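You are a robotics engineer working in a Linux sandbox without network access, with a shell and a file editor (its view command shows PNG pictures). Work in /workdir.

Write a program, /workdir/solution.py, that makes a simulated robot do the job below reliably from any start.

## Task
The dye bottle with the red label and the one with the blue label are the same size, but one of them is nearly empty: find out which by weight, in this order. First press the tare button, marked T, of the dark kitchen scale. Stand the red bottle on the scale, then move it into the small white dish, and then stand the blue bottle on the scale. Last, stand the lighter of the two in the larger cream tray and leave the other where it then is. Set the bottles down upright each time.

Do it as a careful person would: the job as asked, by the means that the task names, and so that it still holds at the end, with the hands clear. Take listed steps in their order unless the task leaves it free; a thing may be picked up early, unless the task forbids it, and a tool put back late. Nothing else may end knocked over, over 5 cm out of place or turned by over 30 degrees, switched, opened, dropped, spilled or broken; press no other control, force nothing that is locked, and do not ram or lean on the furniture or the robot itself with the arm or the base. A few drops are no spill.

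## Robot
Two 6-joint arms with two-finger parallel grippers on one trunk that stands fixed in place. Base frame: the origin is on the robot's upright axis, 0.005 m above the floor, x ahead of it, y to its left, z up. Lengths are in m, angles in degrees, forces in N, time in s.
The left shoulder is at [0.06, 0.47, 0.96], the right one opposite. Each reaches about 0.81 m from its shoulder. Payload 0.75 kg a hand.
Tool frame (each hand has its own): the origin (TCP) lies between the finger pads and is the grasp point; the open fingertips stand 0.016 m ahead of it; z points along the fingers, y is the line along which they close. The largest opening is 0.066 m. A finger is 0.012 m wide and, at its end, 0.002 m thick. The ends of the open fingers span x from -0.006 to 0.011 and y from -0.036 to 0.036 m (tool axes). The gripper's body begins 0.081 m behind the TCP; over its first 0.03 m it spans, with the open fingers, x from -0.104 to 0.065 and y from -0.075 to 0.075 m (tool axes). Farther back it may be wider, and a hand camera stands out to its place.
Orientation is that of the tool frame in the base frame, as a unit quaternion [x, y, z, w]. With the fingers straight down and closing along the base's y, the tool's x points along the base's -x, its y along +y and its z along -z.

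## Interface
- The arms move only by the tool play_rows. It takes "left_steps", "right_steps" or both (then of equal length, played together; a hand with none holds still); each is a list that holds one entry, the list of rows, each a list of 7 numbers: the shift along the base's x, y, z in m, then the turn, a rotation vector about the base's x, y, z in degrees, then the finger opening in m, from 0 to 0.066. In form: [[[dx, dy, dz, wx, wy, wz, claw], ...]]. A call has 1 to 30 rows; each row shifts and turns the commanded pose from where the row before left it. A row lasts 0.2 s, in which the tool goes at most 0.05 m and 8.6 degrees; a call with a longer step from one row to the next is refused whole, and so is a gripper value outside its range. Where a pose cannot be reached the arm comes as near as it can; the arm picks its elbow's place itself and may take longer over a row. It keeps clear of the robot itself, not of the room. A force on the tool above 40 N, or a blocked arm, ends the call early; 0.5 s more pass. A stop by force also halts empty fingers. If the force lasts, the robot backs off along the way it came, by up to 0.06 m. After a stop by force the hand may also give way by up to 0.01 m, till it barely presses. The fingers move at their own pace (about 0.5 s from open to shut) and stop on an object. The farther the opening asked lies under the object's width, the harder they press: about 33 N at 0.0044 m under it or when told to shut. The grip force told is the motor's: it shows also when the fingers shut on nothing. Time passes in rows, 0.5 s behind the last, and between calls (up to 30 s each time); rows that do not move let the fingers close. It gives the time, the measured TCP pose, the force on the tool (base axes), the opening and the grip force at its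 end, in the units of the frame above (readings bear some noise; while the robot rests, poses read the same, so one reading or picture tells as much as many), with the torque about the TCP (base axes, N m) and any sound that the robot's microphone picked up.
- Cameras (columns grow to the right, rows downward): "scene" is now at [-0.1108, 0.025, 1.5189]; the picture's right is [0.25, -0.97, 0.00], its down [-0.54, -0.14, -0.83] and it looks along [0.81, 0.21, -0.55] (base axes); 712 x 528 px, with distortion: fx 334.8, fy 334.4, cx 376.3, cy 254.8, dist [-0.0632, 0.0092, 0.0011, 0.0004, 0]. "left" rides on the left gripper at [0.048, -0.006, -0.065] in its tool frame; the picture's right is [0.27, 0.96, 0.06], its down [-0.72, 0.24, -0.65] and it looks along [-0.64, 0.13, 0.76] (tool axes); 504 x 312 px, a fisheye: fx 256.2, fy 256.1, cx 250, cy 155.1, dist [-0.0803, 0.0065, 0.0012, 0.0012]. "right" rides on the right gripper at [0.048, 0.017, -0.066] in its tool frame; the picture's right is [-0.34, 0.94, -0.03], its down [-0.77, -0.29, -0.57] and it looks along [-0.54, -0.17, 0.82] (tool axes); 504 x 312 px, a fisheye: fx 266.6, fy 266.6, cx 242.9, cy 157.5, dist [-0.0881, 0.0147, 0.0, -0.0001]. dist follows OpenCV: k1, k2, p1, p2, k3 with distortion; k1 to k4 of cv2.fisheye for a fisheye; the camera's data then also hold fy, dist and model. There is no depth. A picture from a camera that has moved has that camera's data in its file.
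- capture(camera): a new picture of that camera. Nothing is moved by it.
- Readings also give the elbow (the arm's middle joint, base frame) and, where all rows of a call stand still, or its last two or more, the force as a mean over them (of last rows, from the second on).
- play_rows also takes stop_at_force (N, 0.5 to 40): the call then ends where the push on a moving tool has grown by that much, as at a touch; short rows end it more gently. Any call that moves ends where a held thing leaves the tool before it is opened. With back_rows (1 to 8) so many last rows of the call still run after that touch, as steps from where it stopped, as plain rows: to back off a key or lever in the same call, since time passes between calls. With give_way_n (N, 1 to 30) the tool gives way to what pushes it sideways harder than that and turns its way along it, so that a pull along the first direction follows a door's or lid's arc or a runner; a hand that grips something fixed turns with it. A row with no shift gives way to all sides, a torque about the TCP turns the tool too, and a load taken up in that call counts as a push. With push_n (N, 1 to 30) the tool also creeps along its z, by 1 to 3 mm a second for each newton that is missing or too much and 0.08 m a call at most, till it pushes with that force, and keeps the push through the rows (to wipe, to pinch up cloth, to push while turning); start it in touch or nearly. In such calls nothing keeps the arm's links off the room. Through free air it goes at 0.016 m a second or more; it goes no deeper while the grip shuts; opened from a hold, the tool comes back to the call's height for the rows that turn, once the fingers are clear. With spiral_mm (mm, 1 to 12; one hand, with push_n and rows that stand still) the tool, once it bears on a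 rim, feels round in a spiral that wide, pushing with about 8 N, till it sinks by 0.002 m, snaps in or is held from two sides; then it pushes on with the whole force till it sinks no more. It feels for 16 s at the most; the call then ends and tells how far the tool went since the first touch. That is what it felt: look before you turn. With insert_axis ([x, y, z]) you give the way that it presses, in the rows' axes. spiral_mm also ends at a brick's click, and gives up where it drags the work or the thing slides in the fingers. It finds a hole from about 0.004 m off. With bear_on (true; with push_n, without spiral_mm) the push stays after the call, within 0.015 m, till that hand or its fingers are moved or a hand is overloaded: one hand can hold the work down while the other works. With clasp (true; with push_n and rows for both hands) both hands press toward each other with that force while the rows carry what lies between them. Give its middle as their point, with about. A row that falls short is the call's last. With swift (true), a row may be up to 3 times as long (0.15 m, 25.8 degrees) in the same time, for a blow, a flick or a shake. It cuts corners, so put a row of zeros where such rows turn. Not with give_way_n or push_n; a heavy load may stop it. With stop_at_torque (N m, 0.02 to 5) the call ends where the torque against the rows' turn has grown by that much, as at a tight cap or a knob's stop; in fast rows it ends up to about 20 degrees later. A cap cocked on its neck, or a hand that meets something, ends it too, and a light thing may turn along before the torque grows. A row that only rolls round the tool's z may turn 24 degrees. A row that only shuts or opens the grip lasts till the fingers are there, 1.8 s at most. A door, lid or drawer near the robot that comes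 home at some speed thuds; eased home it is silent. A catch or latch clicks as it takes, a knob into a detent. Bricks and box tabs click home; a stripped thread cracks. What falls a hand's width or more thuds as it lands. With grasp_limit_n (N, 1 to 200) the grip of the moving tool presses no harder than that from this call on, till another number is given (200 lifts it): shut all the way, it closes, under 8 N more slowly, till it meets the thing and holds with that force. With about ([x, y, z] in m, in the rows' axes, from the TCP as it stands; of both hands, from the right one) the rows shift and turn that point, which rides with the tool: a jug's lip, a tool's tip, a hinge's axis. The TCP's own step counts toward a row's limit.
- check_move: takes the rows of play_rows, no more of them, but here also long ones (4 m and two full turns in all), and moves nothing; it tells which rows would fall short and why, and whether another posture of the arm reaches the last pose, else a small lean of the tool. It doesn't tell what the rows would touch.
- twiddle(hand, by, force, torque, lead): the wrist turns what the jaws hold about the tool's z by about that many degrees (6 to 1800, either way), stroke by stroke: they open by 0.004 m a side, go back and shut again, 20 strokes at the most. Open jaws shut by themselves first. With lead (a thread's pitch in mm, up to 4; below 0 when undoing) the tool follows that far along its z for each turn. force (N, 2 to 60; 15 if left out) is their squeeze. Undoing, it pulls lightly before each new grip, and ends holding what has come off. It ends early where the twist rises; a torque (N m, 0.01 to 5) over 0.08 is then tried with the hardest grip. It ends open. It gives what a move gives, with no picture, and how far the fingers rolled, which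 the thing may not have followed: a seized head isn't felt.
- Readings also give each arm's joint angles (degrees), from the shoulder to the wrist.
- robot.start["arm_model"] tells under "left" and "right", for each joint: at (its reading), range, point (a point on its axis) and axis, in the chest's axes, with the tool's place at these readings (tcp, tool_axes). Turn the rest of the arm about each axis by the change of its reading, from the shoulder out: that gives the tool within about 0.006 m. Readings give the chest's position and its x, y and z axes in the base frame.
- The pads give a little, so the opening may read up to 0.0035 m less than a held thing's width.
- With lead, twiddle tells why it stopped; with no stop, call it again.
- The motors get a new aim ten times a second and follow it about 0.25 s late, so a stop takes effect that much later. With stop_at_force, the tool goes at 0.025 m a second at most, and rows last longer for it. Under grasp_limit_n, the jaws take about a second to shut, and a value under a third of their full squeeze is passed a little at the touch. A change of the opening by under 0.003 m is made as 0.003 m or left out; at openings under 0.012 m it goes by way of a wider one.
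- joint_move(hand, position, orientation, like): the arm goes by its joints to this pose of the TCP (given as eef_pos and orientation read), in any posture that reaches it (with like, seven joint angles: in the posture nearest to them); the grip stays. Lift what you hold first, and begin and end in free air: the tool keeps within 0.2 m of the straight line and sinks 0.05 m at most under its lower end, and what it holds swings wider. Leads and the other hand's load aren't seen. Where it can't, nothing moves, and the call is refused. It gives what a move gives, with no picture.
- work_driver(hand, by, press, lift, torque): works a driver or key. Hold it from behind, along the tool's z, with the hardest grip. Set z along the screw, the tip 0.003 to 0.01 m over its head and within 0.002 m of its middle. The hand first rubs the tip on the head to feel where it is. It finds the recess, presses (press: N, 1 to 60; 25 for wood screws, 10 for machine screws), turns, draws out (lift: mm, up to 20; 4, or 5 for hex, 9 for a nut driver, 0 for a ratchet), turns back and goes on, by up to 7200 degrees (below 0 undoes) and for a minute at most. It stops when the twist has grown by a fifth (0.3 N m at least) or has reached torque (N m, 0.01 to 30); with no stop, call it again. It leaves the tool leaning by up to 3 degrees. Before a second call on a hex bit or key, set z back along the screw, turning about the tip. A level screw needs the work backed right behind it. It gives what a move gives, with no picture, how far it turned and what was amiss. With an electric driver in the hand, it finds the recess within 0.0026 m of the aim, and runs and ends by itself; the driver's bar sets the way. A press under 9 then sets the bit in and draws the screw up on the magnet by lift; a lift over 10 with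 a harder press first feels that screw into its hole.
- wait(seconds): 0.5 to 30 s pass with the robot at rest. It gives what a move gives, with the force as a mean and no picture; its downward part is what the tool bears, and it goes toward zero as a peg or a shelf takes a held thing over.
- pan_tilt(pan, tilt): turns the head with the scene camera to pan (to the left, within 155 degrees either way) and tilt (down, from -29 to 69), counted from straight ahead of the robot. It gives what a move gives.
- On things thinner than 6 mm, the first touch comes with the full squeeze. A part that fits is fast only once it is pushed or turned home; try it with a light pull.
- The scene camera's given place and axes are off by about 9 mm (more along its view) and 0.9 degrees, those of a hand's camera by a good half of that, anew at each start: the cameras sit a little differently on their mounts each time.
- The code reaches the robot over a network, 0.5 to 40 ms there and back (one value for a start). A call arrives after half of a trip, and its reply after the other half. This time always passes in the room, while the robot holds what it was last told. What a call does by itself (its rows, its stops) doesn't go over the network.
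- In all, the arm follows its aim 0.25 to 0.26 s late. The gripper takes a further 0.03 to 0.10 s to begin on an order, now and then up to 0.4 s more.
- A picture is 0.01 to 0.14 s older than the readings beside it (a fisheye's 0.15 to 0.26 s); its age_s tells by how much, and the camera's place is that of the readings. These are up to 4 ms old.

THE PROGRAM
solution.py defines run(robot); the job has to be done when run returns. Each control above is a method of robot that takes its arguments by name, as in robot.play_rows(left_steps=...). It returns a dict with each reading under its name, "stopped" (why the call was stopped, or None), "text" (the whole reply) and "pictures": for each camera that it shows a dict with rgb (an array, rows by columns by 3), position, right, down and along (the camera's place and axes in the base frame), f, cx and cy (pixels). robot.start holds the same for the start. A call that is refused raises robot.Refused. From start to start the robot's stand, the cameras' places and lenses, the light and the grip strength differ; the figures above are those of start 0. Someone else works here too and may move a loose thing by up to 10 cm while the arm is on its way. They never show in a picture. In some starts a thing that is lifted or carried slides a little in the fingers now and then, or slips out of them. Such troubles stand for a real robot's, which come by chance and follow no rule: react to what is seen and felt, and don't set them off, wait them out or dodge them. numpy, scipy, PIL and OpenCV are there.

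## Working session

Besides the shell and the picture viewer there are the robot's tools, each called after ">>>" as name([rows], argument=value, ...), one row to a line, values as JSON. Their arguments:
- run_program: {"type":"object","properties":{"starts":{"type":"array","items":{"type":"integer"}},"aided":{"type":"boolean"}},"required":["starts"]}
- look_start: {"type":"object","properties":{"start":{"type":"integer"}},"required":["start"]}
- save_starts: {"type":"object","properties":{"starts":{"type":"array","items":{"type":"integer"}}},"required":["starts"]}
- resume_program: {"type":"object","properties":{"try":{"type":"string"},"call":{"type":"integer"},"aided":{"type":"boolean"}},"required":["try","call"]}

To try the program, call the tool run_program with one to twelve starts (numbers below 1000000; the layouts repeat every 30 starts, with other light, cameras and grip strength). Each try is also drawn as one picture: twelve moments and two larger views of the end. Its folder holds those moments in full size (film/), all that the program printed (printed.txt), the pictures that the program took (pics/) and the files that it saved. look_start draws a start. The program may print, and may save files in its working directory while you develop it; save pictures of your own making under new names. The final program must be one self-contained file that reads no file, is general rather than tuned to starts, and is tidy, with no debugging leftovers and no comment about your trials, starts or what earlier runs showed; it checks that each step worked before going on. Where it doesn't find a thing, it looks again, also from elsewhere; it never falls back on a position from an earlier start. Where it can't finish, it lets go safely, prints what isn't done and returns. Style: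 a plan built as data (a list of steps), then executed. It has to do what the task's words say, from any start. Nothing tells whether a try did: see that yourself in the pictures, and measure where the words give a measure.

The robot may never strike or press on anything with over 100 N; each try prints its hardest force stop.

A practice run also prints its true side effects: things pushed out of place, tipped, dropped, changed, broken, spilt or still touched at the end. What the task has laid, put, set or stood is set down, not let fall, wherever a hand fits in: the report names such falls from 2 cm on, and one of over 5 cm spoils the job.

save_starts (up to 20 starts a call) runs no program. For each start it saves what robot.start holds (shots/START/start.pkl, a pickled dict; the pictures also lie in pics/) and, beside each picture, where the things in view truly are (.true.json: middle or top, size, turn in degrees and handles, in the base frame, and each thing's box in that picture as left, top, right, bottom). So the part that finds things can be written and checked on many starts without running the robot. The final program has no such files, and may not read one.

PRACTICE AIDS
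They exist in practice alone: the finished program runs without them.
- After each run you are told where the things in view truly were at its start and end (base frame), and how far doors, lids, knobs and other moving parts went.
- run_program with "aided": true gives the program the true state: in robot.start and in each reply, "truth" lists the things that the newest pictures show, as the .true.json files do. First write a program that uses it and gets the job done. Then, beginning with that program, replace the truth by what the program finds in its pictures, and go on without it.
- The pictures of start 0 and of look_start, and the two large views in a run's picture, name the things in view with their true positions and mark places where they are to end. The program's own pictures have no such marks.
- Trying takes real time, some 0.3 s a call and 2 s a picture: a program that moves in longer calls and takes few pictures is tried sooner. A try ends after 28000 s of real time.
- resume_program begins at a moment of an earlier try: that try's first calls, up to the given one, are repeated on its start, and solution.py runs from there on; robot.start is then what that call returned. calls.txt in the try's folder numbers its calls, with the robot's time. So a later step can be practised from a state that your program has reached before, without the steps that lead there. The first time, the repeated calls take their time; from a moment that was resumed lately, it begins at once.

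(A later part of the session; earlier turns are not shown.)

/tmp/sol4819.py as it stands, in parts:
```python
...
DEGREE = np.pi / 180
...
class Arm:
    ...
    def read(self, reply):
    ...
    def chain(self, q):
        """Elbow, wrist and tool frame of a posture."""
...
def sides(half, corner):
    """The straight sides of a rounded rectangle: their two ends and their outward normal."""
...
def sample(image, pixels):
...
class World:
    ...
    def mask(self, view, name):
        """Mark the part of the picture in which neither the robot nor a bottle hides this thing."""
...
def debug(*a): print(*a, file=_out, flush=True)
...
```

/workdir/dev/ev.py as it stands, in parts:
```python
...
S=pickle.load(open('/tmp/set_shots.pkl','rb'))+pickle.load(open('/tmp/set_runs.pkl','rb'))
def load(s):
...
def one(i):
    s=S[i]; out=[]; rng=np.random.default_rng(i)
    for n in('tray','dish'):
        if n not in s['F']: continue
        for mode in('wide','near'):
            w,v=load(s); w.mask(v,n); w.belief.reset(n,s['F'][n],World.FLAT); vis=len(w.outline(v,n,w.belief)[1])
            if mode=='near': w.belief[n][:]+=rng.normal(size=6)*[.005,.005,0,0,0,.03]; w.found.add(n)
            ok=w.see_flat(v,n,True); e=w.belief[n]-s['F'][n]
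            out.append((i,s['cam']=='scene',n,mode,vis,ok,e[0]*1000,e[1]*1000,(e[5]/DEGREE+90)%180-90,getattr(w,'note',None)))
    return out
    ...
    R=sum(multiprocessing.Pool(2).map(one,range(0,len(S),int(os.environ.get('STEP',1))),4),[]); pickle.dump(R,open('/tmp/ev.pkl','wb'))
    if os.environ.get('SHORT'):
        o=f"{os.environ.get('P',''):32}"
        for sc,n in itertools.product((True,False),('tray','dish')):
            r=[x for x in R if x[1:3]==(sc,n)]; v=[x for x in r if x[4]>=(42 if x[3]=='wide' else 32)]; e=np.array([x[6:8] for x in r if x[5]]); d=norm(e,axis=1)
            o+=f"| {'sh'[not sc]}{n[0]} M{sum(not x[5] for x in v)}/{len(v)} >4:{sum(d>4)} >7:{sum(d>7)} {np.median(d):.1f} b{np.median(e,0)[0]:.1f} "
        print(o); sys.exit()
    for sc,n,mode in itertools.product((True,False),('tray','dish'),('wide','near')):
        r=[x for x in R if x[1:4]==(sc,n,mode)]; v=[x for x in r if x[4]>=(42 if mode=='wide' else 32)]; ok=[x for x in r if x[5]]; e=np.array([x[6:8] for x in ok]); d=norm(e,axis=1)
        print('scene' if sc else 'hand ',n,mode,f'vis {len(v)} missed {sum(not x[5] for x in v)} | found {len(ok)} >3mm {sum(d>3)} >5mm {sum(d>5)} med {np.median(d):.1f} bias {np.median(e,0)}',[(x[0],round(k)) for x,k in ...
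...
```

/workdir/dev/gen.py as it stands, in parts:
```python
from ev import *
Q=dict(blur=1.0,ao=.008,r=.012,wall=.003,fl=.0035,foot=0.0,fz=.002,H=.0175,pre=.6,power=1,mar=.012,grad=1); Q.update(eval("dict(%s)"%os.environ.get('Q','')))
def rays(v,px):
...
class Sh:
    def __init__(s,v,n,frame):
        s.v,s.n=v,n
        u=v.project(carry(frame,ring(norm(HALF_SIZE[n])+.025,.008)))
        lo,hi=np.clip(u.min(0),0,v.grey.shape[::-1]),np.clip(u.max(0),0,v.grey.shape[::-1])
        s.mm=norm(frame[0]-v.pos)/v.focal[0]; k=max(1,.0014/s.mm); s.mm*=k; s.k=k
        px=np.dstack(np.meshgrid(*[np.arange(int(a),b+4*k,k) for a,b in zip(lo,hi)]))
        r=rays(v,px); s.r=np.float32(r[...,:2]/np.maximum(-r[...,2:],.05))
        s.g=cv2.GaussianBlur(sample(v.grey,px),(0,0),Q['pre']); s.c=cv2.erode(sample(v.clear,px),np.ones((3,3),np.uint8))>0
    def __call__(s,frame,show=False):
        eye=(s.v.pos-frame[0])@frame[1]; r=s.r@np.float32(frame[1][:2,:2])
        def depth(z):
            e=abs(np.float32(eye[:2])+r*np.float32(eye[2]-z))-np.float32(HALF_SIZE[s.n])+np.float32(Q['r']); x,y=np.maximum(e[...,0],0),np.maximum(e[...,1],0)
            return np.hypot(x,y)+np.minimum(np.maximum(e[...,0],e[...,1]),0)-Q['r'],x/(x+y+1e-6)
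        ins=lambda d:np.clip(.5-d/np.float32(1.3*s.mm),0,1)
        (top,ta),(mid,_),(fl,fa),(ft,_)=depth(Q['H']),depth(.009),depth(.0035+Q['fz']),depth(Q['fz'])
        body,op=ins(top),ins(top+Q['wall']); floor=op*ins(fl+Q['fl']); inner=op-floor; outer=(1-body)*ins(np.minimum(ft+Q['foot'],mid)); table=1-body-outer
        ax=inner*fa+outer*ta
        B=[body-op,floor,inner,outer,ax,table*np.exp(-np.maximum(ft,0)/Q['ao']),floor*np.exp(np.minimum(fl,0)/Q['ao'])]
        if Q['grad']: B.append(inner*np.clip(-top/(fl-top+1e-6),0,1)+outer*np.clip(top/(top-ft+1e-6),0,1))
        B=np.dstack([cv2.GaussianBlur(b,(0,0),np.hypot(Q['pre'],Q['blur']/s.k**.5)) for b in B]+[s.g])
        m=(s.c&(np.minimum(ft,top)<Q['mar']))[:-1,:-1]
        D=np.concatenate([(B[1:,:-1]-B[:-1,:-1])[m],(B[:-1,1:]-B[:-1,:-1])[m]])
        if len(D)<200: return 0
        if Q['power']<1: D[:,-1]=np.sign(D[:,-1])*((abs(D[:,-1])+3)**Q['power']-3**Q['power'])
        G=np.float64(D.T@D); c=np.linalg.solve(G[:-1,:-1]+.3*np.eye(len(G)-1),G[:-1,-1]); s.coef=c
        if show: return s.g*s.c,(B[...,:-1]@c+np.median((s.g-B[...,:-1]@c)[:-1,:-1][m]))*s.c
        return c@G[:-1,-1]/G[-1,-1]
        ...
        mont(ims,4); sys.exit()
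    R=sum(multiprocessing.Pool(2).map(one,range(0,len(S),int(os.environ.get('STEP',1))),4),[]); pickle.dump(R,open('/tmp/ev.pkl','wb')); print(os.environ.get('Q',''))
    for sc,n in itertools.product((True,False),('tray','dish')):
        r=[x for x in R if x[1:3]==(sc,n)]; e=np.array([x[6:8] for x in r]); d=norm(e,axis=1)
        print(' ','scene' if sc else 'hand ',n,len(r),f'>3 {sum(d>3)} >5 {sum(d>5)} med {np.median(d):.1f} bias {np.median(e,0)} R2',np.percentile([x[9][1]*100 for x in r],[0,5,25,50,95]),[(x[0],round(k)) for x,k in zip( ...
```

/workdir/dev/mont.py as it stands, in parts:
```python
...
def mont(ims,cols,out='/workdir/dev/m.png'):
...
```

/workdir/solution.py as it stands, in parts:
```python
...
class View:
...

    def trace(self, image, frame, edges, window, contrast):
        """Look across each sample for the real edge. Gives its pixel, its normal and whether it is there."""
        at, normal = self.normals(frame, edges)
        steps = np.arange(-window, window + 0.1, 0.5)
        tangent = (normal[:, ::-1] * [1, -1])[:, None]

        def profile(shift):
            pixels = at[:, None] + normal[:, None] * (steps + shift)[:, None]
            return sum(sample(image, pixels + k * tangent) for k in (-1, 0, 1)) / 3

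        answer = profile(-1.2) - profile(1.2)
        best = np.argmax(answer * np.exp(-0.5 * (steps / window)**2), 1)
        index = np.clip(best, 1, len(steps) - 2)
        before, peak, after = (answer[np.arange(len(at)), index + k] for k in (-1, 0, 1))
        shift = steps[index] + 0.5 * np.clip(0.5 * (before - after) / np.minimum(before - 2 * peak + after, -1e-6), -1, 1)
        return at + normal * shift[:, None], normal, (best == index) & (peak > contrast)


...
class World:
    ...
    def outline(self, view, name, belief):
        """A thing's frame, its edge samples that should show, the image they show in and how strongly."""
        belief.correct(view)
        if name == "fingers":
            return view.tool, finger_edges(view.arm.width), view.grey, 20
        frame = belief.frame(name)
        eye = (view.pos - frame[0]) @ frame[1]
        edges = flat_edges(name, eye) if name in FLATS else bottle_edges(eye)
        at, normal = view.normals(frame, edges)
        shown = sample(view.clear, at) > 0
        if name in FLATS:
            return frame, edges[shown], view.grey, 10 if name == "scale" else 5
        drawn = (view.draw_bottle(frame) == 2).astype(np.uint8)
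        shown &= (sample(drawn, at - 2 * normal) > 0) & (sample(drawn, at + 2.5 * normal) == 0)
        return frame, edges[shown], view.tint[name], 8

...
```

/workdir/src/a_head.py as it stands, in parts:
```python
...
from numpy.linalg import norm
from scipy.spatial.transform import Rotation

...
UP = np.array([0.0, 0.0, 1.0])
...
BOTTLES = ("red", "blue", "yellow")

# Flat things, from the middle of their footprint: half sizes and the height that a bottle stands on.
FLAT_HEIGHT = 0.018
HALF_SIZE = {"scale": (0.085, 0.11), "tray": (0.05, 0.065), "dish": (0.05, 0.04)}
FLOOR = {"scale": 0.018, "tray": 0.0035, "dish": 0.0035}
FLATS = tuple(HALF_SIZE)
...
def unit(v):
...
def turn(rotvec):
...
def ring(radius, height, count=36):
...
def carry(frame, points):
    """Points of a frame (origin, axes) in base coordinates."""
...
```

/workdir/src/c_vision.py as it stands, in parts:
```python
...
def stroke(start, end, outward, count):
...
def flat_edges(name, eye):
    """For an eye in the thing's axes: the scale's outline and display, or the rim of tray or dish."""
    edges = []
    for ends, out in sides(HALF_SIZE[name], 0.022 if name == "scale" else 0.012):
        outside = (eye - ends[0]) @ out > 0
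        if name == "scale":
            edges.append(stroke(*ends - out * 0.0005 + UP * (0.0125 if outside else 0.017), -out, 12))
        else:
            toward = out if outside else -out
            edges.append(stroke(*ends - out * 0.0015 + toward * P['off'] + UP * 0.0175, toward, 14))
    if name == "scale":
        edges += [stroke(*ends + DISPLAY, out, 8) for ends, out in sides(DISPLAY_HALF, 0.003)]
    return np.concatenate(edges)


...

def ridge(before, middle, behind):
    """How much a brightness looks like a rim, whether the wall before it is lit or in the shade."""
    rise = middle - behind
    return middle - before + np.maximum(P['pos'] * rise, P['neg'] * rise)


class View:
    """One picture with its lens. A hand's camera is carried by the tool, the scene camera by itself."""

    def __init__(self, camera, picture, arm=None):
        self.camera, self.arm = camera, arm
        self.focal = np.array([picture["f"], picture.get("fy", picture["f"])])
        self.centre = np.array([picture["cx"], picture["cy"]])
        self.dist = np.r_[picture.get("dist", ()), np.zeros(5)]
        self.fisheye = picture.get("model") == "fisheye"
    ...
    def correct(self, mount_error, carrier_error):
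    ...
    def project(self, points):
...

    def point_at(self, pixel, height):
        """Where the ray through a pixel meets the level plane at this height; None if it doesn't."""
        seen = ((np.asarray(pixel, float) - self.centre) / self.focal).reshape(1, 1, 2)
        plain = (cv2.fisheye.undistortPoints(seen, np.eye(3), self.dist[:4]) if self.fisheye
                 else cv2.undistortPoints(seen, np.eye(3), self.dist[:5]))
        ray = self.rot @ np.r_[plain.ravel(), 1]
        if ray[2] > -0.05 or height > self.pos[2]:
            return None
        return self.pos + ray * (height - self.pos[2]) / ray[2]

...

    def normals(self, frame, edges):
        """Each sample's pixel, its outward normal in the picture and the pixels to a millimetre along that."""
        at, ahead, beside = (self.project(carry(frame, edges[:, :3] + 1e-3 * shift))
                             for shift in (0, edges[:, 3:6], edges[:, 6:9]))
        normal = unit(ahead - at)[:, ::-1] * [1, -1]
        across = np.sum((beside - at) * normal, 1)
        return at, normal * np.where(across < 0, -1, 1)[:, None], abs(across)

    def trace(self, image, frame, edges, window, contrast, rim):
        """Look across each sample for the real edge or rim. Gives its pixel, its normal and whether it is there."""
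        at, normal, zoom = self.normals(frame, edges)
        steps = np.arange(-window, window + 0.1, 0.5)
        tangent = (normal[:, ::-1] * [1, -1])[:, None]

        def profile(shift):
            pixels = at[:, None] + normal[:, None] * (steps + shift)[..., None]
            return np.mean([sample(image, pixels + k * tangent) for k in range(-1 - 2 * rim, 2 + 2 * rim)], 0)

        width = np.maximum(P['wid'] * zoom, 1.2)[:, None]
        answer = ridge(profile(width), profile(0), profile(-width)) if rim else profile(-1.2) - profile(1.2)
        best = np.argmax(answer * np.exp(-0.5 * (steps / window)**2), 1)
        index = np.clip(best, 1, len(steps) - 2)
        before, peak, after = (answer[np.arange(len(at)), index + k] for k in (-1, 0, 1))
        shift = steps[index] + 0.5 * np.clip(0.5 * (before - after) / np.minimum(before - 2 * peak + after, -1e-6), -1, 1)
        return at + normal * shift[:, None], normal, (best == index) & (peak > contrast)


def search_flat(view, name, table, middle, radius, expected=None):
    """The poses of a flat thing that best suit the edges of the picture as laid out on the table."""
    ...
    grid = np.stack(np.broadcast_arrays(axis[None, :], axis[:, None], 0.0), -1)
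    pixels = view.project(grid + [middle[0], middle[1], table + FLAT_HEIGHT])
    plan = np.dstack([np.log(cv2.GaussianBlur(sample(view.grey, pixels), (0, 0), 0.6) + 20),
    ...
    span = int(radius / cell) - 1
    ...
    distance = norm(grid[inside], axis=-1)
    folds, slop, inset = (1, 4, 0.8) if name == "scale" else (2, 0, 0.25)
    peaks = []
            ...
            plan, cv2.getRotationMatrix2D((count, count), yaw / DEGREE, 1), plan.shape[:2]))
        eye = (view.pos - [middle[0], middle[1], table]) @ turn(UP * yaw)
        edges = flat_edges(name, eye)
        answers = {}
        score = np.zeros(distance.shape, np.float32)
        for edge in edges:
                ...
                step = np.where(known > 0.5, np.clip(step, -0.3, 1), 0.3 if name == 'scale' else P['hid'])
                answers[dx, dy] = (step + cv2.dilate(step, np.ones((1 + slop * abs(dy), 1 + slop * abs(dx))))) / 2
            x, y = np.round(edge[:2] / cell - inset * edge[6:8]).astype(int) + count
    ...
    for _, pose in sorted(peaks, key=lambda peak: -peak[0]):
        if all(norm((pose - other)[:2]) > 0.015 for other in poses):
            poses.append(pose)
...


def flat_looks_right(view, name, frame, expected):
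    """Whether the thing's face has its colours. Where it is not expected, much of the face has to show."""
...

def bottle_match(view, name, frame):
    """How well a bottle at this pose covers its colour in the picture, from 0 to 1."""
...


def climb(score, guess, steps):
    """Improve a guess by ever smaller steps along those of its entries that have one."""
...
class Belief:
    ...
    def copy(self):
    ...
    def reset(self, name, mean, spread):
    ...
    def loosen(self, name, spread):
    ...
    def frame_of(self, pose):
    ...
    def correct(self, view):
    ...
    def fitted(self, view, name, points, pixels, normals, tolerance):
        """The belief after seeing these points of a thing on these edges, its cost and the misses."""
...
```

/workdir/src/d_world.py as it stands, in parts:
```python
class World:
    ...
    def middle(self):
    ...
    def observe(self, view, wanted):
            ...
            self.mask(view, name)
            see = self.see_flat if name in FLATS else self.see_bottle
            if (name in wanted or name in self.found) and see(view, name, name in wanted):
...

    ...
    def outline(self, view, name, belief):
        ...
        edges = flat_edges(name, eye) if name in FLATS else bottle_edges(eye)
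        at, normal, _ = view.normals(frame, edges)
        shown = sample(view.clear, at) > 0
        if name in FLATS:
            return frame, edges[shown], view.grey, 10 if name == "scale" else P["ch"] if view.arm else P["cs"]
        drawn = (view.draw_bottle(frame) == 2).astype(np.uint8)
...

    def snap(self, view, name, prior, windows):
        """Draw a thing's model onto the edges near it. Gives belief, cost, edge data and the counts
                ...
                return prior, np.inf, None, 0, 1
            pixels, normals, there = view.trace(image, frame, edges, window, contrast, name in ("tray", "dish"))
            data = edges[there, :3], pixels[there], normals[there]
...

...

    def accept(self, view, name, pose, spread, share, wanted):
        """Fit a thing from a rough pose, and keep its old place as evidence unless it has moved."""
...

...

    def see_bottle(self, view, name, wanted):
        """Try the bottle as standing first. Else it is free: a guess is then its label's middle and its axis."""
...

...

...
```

View /workdir/dev/m.png

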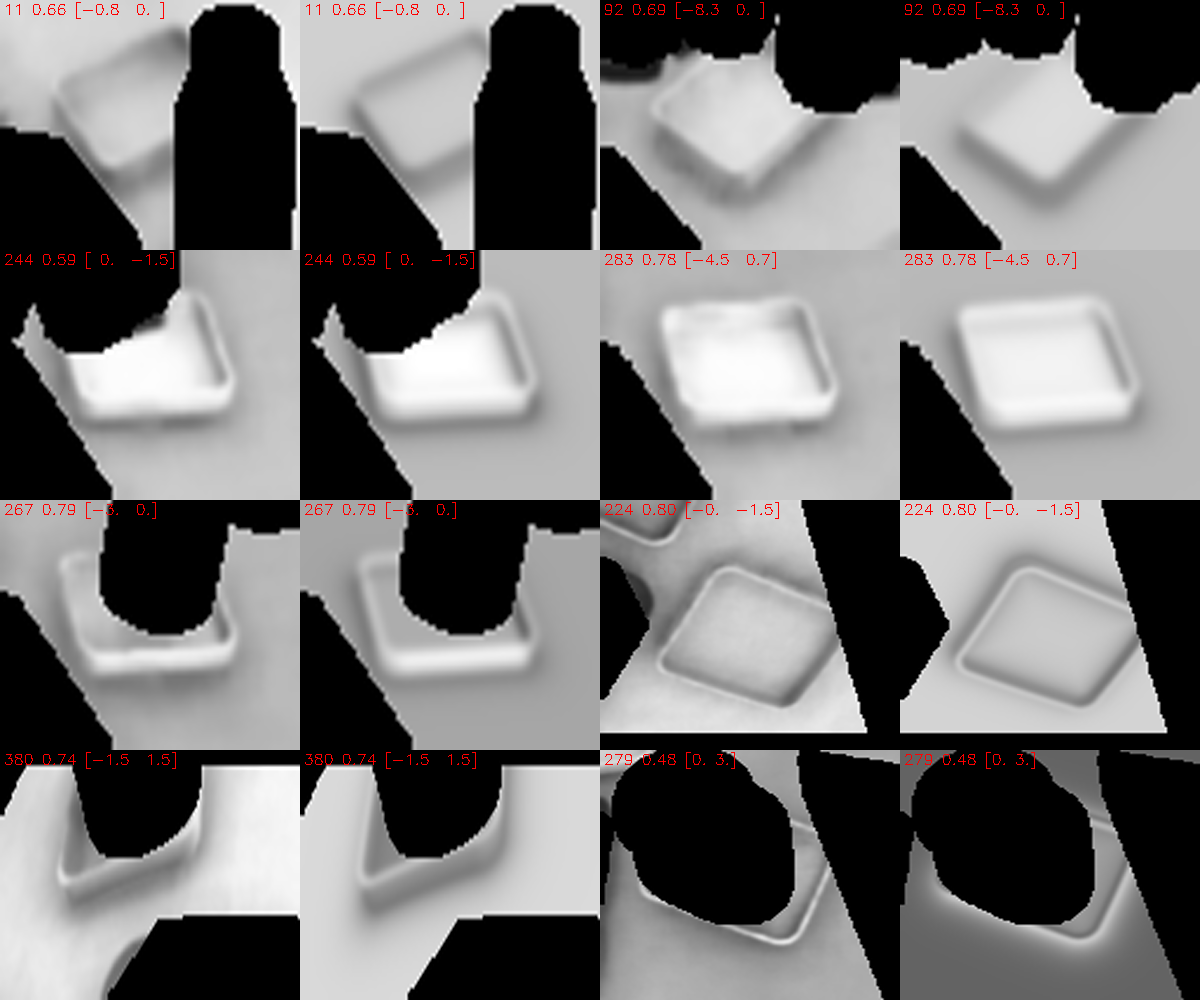

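```bash
cd /workdir/dev && export OMP_NUM_THREADS=1; python3 - <<'E'
s=open('gen.py').read()
s=s.replace("grad=1)","grad=1,nn=1,tie=0,dark=0,lap=0,er=3,rob=0)")
s=s.replace("""        B=np.dstack([cv2.Gauss""","""        if Q['nn']: B=[1-table,-floor*(1-Q['tie']),-inner,-outer,-ax,ax-inner-outer,-B[5],-B[6]]+[-b for b in B[7:]]+[table]*(s.n=='tray')
        B=np.dstack([cv2.Gauss""")
s=s.replace("""; s.coef=c""","""
        if Q['nn']:
            L=np.linalg.cholesky(G[:-1,:-1]+.3*np.eye(len(G)-1)); c=nnls(L.T,np.linalg.solve(L,G[:-1,-1]))[0]
        s.coef=c""")
s=s.replace("from ev import *","from ev import *\nfrom scipy.optimize import nnls")
s=s.replace("s.c=cv2.erode(sample(v.clear,px),np.ones((3,3),np.uint8))>0","c=sample(v.clear,px); s.c=cv2.erode(c,np.ones((3,3),np.uint8))>0; s.c&=cv2.erode(np.uint8(s.g>Q['dark']*np.median(s.g[c>0])),np.ones((Q['er'],)*2,np.uint8))>0")
s=s.replace("        m=(s.c&","        if Q['lap']: B=B-cv2.GaussianBlur(B,(0,0),Q['lap'])\n        m=(s.c&")
s=s.replace("""    for sc,n in itertools.product((True,False),('tray','dish')):
""","""    if os.environ.get('SHORT'):
        o=''
        for sc,n in itertools.product((True,False),('tray','dish')):
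            r=[x for x in R if x[1:3]==(sc,n)]; e=np.array([x[6:8] for x in r]); d=norm(e,axis=1)
            o+=f"| {'sh'[not sc]}{n[0]} {sum(d>3):3} {sum(d>5):3} {np.median(d):.1f} b{np.median(e,0)[0]:4.1f} R{np.median([x[9][1]*100 for x in r]):.0f} "
        print(o); sys.exit()
    for sc,n in itertools.product((True,False),('tray','dish')):
""").replace("print(os.environ.get('Q',''))","print(f\"{os.environ.get('Q',''):30}\",end='')")
open('gen.py','w').write(s)
E
for q in nn=0 nn=1 tie=1 dark=.5,er=7 power=.5 power=.7 blur=.7 blur=.4 pre=.3 ao=.005 ao=.012 r=.01 r=.014 wall=.0025 wall=.0035 fl=.005 foot=.002 fz=0 fz=.004 grad=0 mar=.006 mar=.02 lap=3; do SHORT=1 Q=$q python3 gen.py; done
```

```text
nn=0                          | st  15   6 1.3 b-0.2 R74 | sd  24  11 1.3 b 0.0 R75 | ht  15   8 0.9 b 0.4 R72 | hd  19   8 1.9 b 0.4 R75 
nn=1                          | st  12   2 1.2 b 0.1 R73 | sd  16   6 1.3 b 0.1 R74 | ht  11   7 0.8 b 0.3 R72 | hd  18   5 1.8 b 0.5 R76 
tie=1                         | st   9   2 1.2 b-0.5 R72 | sd  22   5 1.5 b-0.2 R70 | ht  11   6 1.0 b 0.0 R70 | hd  16   5 1.7 b 0.6 R74 
dark=.5,er=7                  | st   8   2 1.2 b 0.1 R75 | sd  17   7 1.2 b 0.0 R75 | ht  12   7 0.8 b 0.2 R72 | hd  17   5 1.8 b 0.6 R75 
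power=.5                      | st   8   0 1.2 b-0.0 R73 | sd  15   6 1.2 b 0.1 R73 | ht   9   6 0.9 b 0.2 R69 | hd  16   4 1.8 b 0.5 R74 
power=.7                      | st   8   0 1.1 b 0.0 R74 | sd  14   5 1.2 b 0.1 R74 | ht  10   6 0.9 b 0.3 R71 | hd  18   5 1.8 b 0.5 R74 
blur=.7                       | st   7   2 1.1 b 0.1 R74 | sd  15   4 1.2 b 0.2 R75 | ht  15  11 1.0 b 0.3 R71 | hd  19   7 1.7 b 0.4 R73 
blur=.4                       | st   2   1 0.9 b 0.0 R72 | sd  17   6 1.2 b 0.3 R73 | ht  14  10 0.9 b 0.4 R68 | hd  19   7 1.7 b 0.5 R71 
pre=.3                        | st   9   3 1.1 b 0.5 R70 | sd  15   5 1.2 b 0.4 R70 | ht  16  11 0.9 b 0.4 R68 | hd  20   8 1.8 b 0.5 R72 
ao=.005                       | st   8   2 1.2 b 0.1 R72 | sd  18   6 1.2 b 0.0 R72 | ht  10   7 0.8 b 0.1 R70 | hd  19   6 1.8 b 0.4 R72 
ao=.012                       | st  14   2 1.1 b 0.2 R74 | sd  16   7 1.2 b 0.2 R74 | ht  10   6 0.9 b 0.3 R73 | hd  16   5 1.7 b 0.5 R76 
r=.01                         | st  13   1 1.2 b 0.4 R73 | sd  16   4 1.2 b 0.2 R74 | ht  13   8 1.0 b 0.4 R71 | hd  16   6 1.8 b 0.6 R73 
r=.014                        | st   7   2 1.2 b-0.2 R73 | sd  20   8 1.3 b-0.1 R73 | ht  11   8 0.8 b-0.1 R70 | hd  18   8 1.7 b 0.4 R73 
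wall=.0025                    | st   9   2 1.2 b 0.1 R73 | sd  19   3 1.3 b 0.0 R73 | ht  14   9 0.9 b 0.4 R71 | hd  19   7 1.8 b 0.6 R76 
wall=.0035                    | st  10   1 1.2 b 0.1 R73 | sd  18   6 1.3 b 0.2 R74 | ht  11   7 0.8 b-0.0 R71 | hd  19   7 1.8 b 0.5 R73 
fl=.005                       | st  12   2 1.1 b 0.3 R73 | sd  18   7 1.2 b 0.3 R74 | ht  14  10 1.0 b 0.4 R70 | hd  17   6 1.8 b 0.5 R75 
foot=.002                     | st  11   1 1.2 b-0.3 R75 | sd  17   7 1.3 b-0.2 R75 | ht  13   8 0.8 b 0.0 R71 | hd  17   5 1.7 b 0.3 R76 
fz=0                          | st  16   6 1.2 b 0.4 R73 | sd  27   7 1.3 b 0.5 R73 | ht  12   8 0.9 b 0.3 R71 | hd  17   7 1.9 b 0.4 R76 
fz=.004                       | st   9   1 1.3 b-0.3 R72 | sd  23   7 1.2 b-0.3 R73 | ht  13  10 0.8 b 0.2 R72 | hd  16   4 1.7 b 0.4 R74 
grad=0                        | st   6   3 1.1 b-0.1 R73 | sd  20   6 1.4 b 0.0 R73 | ht  14   9 0.8 b 0.1 R70 | hd  19   6 1.7 b 0.4 R74 
mar=.006                      | st  13   1 1.1 b 0.2 R74 | sd  22   8 1.4 b 0.2 R74 | ht  13  10 0.9 b 0.3 R72 | hd  17   6 1.7 b 0.3 R75 
mar=.02                       | st   9   1 1.1 b-0.0 R72 | sd  16   5 1.4 b 0.1 R72 | ht  10   7 0.8 b 0.3 R69 | hd  17   3 1.8 b 0.5 R74 
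lap=3                         | st  31   7 1.4 b 1.0 R69 | sd  20   6 1.4 b 0.7 R69 | ht  19  15 1.0 b 0.5 R68 | hd  24  13 2.0 b 0.3 R72 
```

```bash
cd /workdir && python3 - <<'E'
p='src/c_vision.py'; s=open(p).read()
a=s.index('def ridge('); b=s.index('class View:'); s=s[:a]+s[b:]
s=s.replace('''        outside = (eye - ends[0]) @ out > 0
        if name == "scale":
            edges.append(stroke(*ends - out * 0.0005 + UP * (0.0125 if outside else 0.017), -out, 12))
        else:
            toward = out if outside else -out
            edges.append(stroke(*ends - out * 0.0015 + toward * P['off'] + UP * 0.0175, toward, 14))
''','''        if name == "scale":
            height = 0.0125 if (eye - ends[0]) @ out > 0 else 0.017
            edges.append(stroke(*ends - out * 0.0005 + UP * height, -out, 12))
        else:
            edges.append(stroke(*ends - out * WALL / 2 + UP * FLAT_HEIGHT, out, 14))
''')
s=s.replace('0.022 if name == "scale" else 0.012','CORNER[name]')
a=s.index('    def point_at('); b=s.index('        if ray[2] > -0.05')
s=s[:a]+'''    def rays(self, pixels):
        seen = ((pixels - self.centre) / self.focal).reshape(-1, 1, 2)
        plain = (cv2.fisheye.undistortPoints(seen, np.eye(3), self.dist[:4]) if self.fisheye
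                 else cv2.undistortPoints(seen, np.eye(3), self.dist[:5]))
        return plain.reshape(pixels.shape) @ self.rot[:, :2].T + self.rot[:, 2]

    def point_at(self, pixel, height):
        """Where the ray through a pixel meets the level plane at this height; None if it doesn't."""
        ray = self.rays(pixel)
'''+s[b:]
a=s.index('    def normals('); b=s.index('        best = np.argmax(answer')
s=s[:a]+'''    def normals(self, frame, edges):
        """Each sample's pixel and its outward normal in the picture."""
        at, ahead, beside = (self.project(carry(frame, edges[:, :3] + 1e-3 * shift))
                             for shift in (0, edges[:, 3:6], edges[:, 6:9]))
        normal = unit(ahead - at)[:, ::-1] * [1, -1]
        return at, normal * np.where(np.sum((beside - at) * normal, 1) < 0, -1, 1)[:, None]

    def trace(self, image, frame, edges, window, contrast):
        """Look across each sample for the real edge. Gives its pixel, its normal and whether it is there."""
        at, normal = self.normals(frame, edges)
        steps = np.arange(-window, window + 0.1, 0.5)
        tangent = (normal[:, ::-1] * [1, -1])[:, None]

        def profile(shift):
            pixels = at[:, None] + normal[:, None] * (steps + shift)[:, None]
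            return sum(sample(image, pixels + k * tangent) for k in (-1, 0, 1)) / 3

        answer = profile(-1.2) - profile(1.2)
'''+s[b:]
s=s.replace('''(1, 4, 0.8) if name == "scale" else (2, 0, 0.25)''','''(1, 4, 0.8) if name == "scale" else (2, 0, 0)''')
a=s.index('                if name == "scale":\n                    step = 4'); b=s.index('                answers[dx, dy] = ')
s=s[:a]+'''                step = 4 * (grey - before) if name == "scale" else P['gain'] * (2 * grey - before - behind)
                step = np.where(known > 0.5, np.clip(step, -0.3, 1), 0.3)
'''+s[b:]
s=s.replace('''        eye = (view.pos - [middle[0], middle[1], table]) @ turn(UP * yaw)
        edges = flat_edges(name, eye)
''','''        edges = flat_edges(name, (view.pos - [middle[0], middle[1], table]) @ turn(UP * yaw))
''')
s=s.replace('''if all(norm((pose - other)[:2]) > 0.015 for other in poses):''','''if all(norm((pose - other)[:2]) > 0.015 or np.cos((pose - other)[5] * folds) < 0 for other in poses):''')
s=s.replace('''def bottle_match(''','''def shading_match(view, name, middle):
    """A measure, from 0 to 1, of how well the faces and shadows of tray or dish explain the picture, whatever
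    the light. It is given as a function of the thing's frame, which has to be near this middle."""
    outline = np.clip(view.project(middle + ring(norm(HALF_SIZE[name]) + 0.025, 0.008)), 0, view.grey.shape[::-1])
    pixel_size = norm(middle - view.pos) / view.focal[0]
    stride = max(1, 0.0016 / pixel_size)
    pixels = np.dstack(np.meshgrid(*map(np.arange, outline.min(0) // 1, outline.max(0) + 4 * stride, [stride] * 2)))
    rays = view.rays(pixels)
    slopes = rays / np.maximum(-rays[..., 2:], 0.05)
    grey = cv2.GaussianBlur(sample(view.grey, pixels), (0, 0), 0.6)
    clear = cv2.erode(sample(view.clear, pixels), np.ones((3, 3), np.uint8)) > 0

    def within(distance):
        return np.clip(0.5 - distance / (1.3 * stride * pixel_size), 0, 1)

    def match(frame):
        eye, ways = (view.pos - frame[0]) @ frame[1], slopes @ frame[1]

        def crossing(height):
            """How far outside the walls each ray is at this height, and how much they face along x there."""
            x, y = (abs(eye[k] + ways[..., k] * (eye[2] - height)) - HALF_SIZE[name][k] + CORNER[name] for k in (0, 1))
            inside, x, y = np.minimum(np.maximum(x, y), 0), np.maximum(x, 0), np.maximum(y, 0)
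            return np.hypot(x, y) + inside - CORNER[name], x / (x + y + 1e-6)

        (top, top_x), (base, base_x), (foot, _) = map(crossing, (0.0175, 0.0055, 0.0025))
        body, opening = within(top), within(top + WALL)
        floor, outer = opening * within(base + WALL), (1 - body) * within(np.minimum(foot, crossing(0.009)[0]))
        inner, table = opening - floor, 1 - body - outer
        shades = [table, floor, inner, outer, inner * base_x + outer * top_x, inner * (1 - base_x) + outer * (1 - top_x),
                  inner * np.clip(top / (top - base - 1e-6), 0, 1) + outer * np.clip(top / (top - foot + 1e-6), 0, 1),
                  table * np.exp(-abs(foot) / 0.01), floor * np.exp(-abs(base) / 0.01), -table * (name == "tray")]
        layers = np.dstack([cv2.GaussianBlur(np.float32(shade), (0, 0), 1.0) for shade in shades] + [-grey])
        used = (clear & (np.minimum(foot, top) < 0.016))[1:, 1:]
        steps = np.concatenate([np.diff(layers, axis=0)[:, 1:][used], np.diff(layers, axis=1)[1:][used]])
        if len(steps) < 500:
            return 0.0
        model, seen = np.float64(steps[:, :-1]), np.arcsinh(steps[:, -1] / 8)
        root = np.linalg.cholesky(model.T @ model + 0.3 * np.eye(len(shades)))
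        depths = nnls(root.T, np.linalg.solve(root, model.T @ seen))[0]
        return seen @ model @ depths / (seen @ seen + 1)

    return match


def bottle_match(''')
open(p,'w').write(s)

p='src/a_head.py'; s=open(p).read()
s=s.replace("from scipy.spatial","from scipy.optimize import nnls\nfrom scipy.spatial")
s=s.replace('''half sizes and the height that a bottle stands on.
FLAT_HEIGHT = 0.018''','''half sizes, corner radii and the height that a bottle stands on.
FLAT_HEIGHT, WALL = 0.018, 0.003''').replace('''FLOOR = {''','''CORNER = {"scale": 0.022, "tray": 0.012, "dish": 0.012}
FLOOR = {''')
import re
s=re.sub(r"P = dict\(.*?\);","P = dict(gain=7, col=.3, new=.6, old=.5, step=.005, good=.68);",s,1)
open(p,'w').write(s)

p='src/d_world.py'; s=open(p).read()
s=s.replace('view.grey, 10 if name == "scale" else P["ch"] if view.arm else P["cs"]','view.grey, 10')
s=s.replace('at, normal, _ = view','at, normal = view').replace(', contrast, name in ("tray", "dish"))',', contrast)')
a=s.index('    def accept('); b=s.index('    def see_bottle(')
s=s[:a]+'''    def adopt(self, view, name, fresh, cost, data, spread, stays, sure):
        """Take a fit over. A thing keeps its old place as evidence unless it is sure to have moved."""
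        belief = fresh if sure and cost < 50 else None
        if stays and name in self.found:
            old = self.belief.copy()
            old.loosen(name, spread * 0.012)
            old, old_cost, _ = old.fitted(view, name, *data, 0.8)
            self.note = self.note[:4] + (round(old_cost),)  #DEV
            if old_cost < min(cost + 20, 60):
                belief = old
        if belief is fresh: debug("    new place", view.camera, self.note)  #DEV
        self.belief = belief or self.belief
        self.belief.correct(view)
        return belief is not None

    def accept(self, view, name, pose, spread, share, wanted):
        """Fit a thing to the edges from a rough pose, and take it if this share of them fits."""
        fresh = self.belief.copy()
        fresh.reset(name, pose, spread)
        fresh, cost, data, fitting, shown = self.snap(view, name, fresh, (8, 4, 4) if view.arm else (3, 2, 3))
        self.note = name, int(fitting), shown, round(min(cost, 999)), None  #DEV
        self.belief.correct(view)
        stays = spread is not self.STANDING or abs(pose[2] - self.belief[name][2]) < 0.0025
        sure = wanted and fitting >= max(0.65 * shown, 36)
        return fitting >= np.clip(share * shown, 22, 42) and self.adopt(view, name, fresh, cost, data, spread, stays, sure)

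    def guess_flat(self, view, name, wanted):
        """Lists of rough poses of a flat thing: at its old place first, then farther afield."""
        table, old = self.belief.table, self.belief[name].copy()
        if name in self.found:
            if len(self.outline(view, name, self.belief)[1]) >= 22:
                yield [old]
                yield search_flat(view, name, table, old, 0.03, old[5])
            if wanted:
                yield search_flat(view, name, table, old, 0.16, old[5])
        elif name == "scale":
            yield search_flat(view, name, table, [self.arms[0].shoulder[0] + 0.4, 0], 0.75)
        else:
            yield search_flat(view, name, table, self.middle(), 0.3)

    def expects(self, name, pose):
        return name in self.found and norm((pose - self.belief[name]) * [1, 1, 0, 0, 0, 0.1]) < 0.025

    def see_scale(self, view, name, wanted):
        """Take the first guess that fits; away from its old place the scale has to show better."""
        for number, pose in enumerate(itertools.chain.from_iterable(self.guess_flat(view, name, wanted))):
            expected = self.expects(name, pose)
            if (flat_looks_right(view, name, self.belief.frame_of(pose), expected)
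                    and self.accept(view, name, pose, self.FLAT, 0.55 if expected and number else 0.7, wanted)):
                return True
        return False

    def see_bowl(self, view, name, wanted):
        """Fit tray or dish by its shading. That tells its place but not its size, so its rim is taken as small."""
        def refined(guess):
            match = shading_match(view, name, self.belief.frame_of(guess)[0])
            if match(self.belief.frame_of(guess)) < 0.15:
                return 0, guess
            return climb(lambda pose: match(self.belief.frame_of(pose)), guess, [P['step'], P['step'], 0, 0, 0, 0.06])

        for guesses in self.guess_flat(view, name, wanted):
            fits = [refined(pose) for pose in guesses
                    if flat_looks_right(view, name, self.belief.frame_of(pose), self.expects(name, pose))]
            score, pose = max(fits, key=lambda fit: fit[0], default=(0, None))
            self.note = name, round(score, 2), 0, 0, None  #DEV
            if score < (P['good'] if len(guesses) == 1 else P['old']):
                continue
            fresh = self.belief.copy()
            fresh.reset(name, pose, self.FLAT)
            frame, edges, _, _ = self.outline(view, name, fresh)
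            self.note = name, round(score, 2), len(edges), 0, None  #DEV
            if len(edges) >= 28:
                edges[:, :2] *= 0.3
                data = edges[:, :3], *view.normals(frame, edges)
                fresh, cost, _ = fresh.fitted(view, name, *data, 0.8)
                if self.adopt(view, name, fresh, cost, data, self.FLAT, True, wanted and score > P['new'] and len(edges) >= 40):
                    return True
        return False

'''+s[b:]
s=s.replace("see = self.see_flat if name in FLATS else self.see_bottle",'see = self.see_bottle if name in BOTTLES else self.see_scale if name == "scale" else self.see_bowl')
open(p,'w').write(s)
s=open('dev/ev.py').read().replace('w.see_flat','w.see_bowl').replace("(42 if","(44 if"); open('dev/ev.py','w').write(s)
E
cat > dev/evl.py <<'E'
import pickle,numpy as np
R=pickle.load(open('/tmp/ev.pkl','rb'))
for n in('tray','dish'):
  for m in('wide','near'):
    print(n,m,' '.join(f"{x[0]}{'hs'[x[1]]}:v{x[4]}({x[6]:.0f},{x[7]:.0f},{x[8]:.0f})R{x[9][1]}/{x[9][2]}" for x in R if x[2:4]==(n,m) and x[5] and np.hypot(x[6],x[7])>5))
    print('    missed',' '.join(f"{x[0]}{'hs'[x[1]]}:v{x[4]}R{x[9][1]}/{x[9][2]}" for x in R if x[2:4]==(n,m) and not x[5] and x[4]>=(44 if m=='wide' else 32)))
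E
export OMP_NUM_THREADS=1; python3 dev/ev.py | cut -c1-100; python3 dev/evl.py
```

```text
scene tray wide vis 110 missed 2 | found 129 >3mm 0 >5mm 0 med 0.9 bias [-0.2  0.1] [] M [69, 104]
scene tray near vis 170 missed 2 | found 189 >3mm 3 >5mm 0 med 1.1 bias [-0.1  0.2] [] M [62, 92]
scene dish wide vis 65 missed 0 | found 85 >3mm 6 >5mm 2 med 1.4 bias [ 0. -0.] [(251, 8), (280, 5)]
scene dish near vis 148 missed 2 | found 185 >3mm 14 >5mm 4 med 1.4 bias [ 0.2 -0.1] [(63, 6), (273,
hand  tray wide vis 32 missed 4 | found 34 >3mm 2 >5mm 0 med 1.2 bias [0.2 0.2] [] M [168, 289, 295,
hand  tray near vis 61 missed 0 | found 74 >3mm 4 >5mm 0 med 1.0 bias [0.3 0. ] [] M []
hand  dish wide vis 20 missed 0 | found 27 >3mm 2 >5mm 0 med 1.0 bias [ 0.5 -0.3] [] M []
hand  dish near vis 50 missed 0 | found 57 >3mm 11 >5mm 0 med 1.9 bias [ 0.6 -0.1] [] M []
269
tray wide 
    missed 69s:v56R0.57/56 104s:v45R0.59/45 168h:v56R0.58/56 289h:v56R0.54/56 295h:v56R0.53/56 298h:v46R0.55/46
tray near 
    missed 62s:v34R0.49/0 92s:v40R0.46/0
dish wide 251s:v43(-7,3,1)R0.64/50 280s:v44(-5,1,-0)R0.77/44
    missed 
dish near 63s:v33(-5,-2,2)R0.65/30 273s:v27(-6,1,2)R0.75/29 282s:v56(-5,1,1)R0.76/56 293s:v0(32,131,-79)R0.61/45
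    missed 69s:v32R0.66/34 150s:v36R0.65/38<stdin>:111: DeprecationWarning: 'count' is passed as positional argument
```

```bash
cd /workdir/dev && export OMP_NUM_THREADS=1; python3 - <<'E'
from ev import *
R=pickle.load(open('/tmp/ev.pkl','rb')); ims=[]
for i,n,mode in [(69,'tray','wide'),(168,'tray','wide'),(289,'tray','wide'),(92,'tray','near'),(251,'dish','wide'),(282,'dish','near'),(293,'dish','near'),(150,'dish','near')]:
    s=S[i]; w,v=load(s); x=[x for x in R if x[0]==i and x[2:4]==(n,mode)][0]; got=s['F'][n]+np.r_[x[6]/1e3,x[7]/1e3,0,0,0,x[8]*DEGREE]*x[5]; f=w.belief.frame_of(got); w.mask(v,n)
    u=v.project(carry(f,ring(.11,.01))); c=np.clip(u.mean(0),0,v.grey.shape[::-1]); r=min(np.ptp(u,axis=0).max()/2,200); k=160/r
    im=s['pic']['rgb'][:,:,::-1].copy(); im[...,2][v.clear==0]//=2
    im=cv2.warpAffine(im,np.array([[k,0,160-k*c[0]],[0,k,160-k*c[1]]]),(320,320),flags=cv2.INTER_CUBIC)
    for pose,col in((s['F'][n],(0,0,255)),(got,(0,200,0)))[:1+x[5]]:
        Q=np.concatenate([np.linspace(*(e-o*.0015+UP*.0175),5) for e,o in sides(HALF_SIZE[n],.012)])
        for p in v.project(carry(w.belief.frame_of(pose),Q)): cv2.circle(im,tuple(((p-c)*k+160).round().astype(int)),2,col,-1)
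    cv2.putText(im,f"{i} {s['tag']} {x[9] and x[9][1:]}",(3,14),0,.4,(0,255,255),1); ims.append(im)
mont(ims,4)
E
```

```text
(no output)
```

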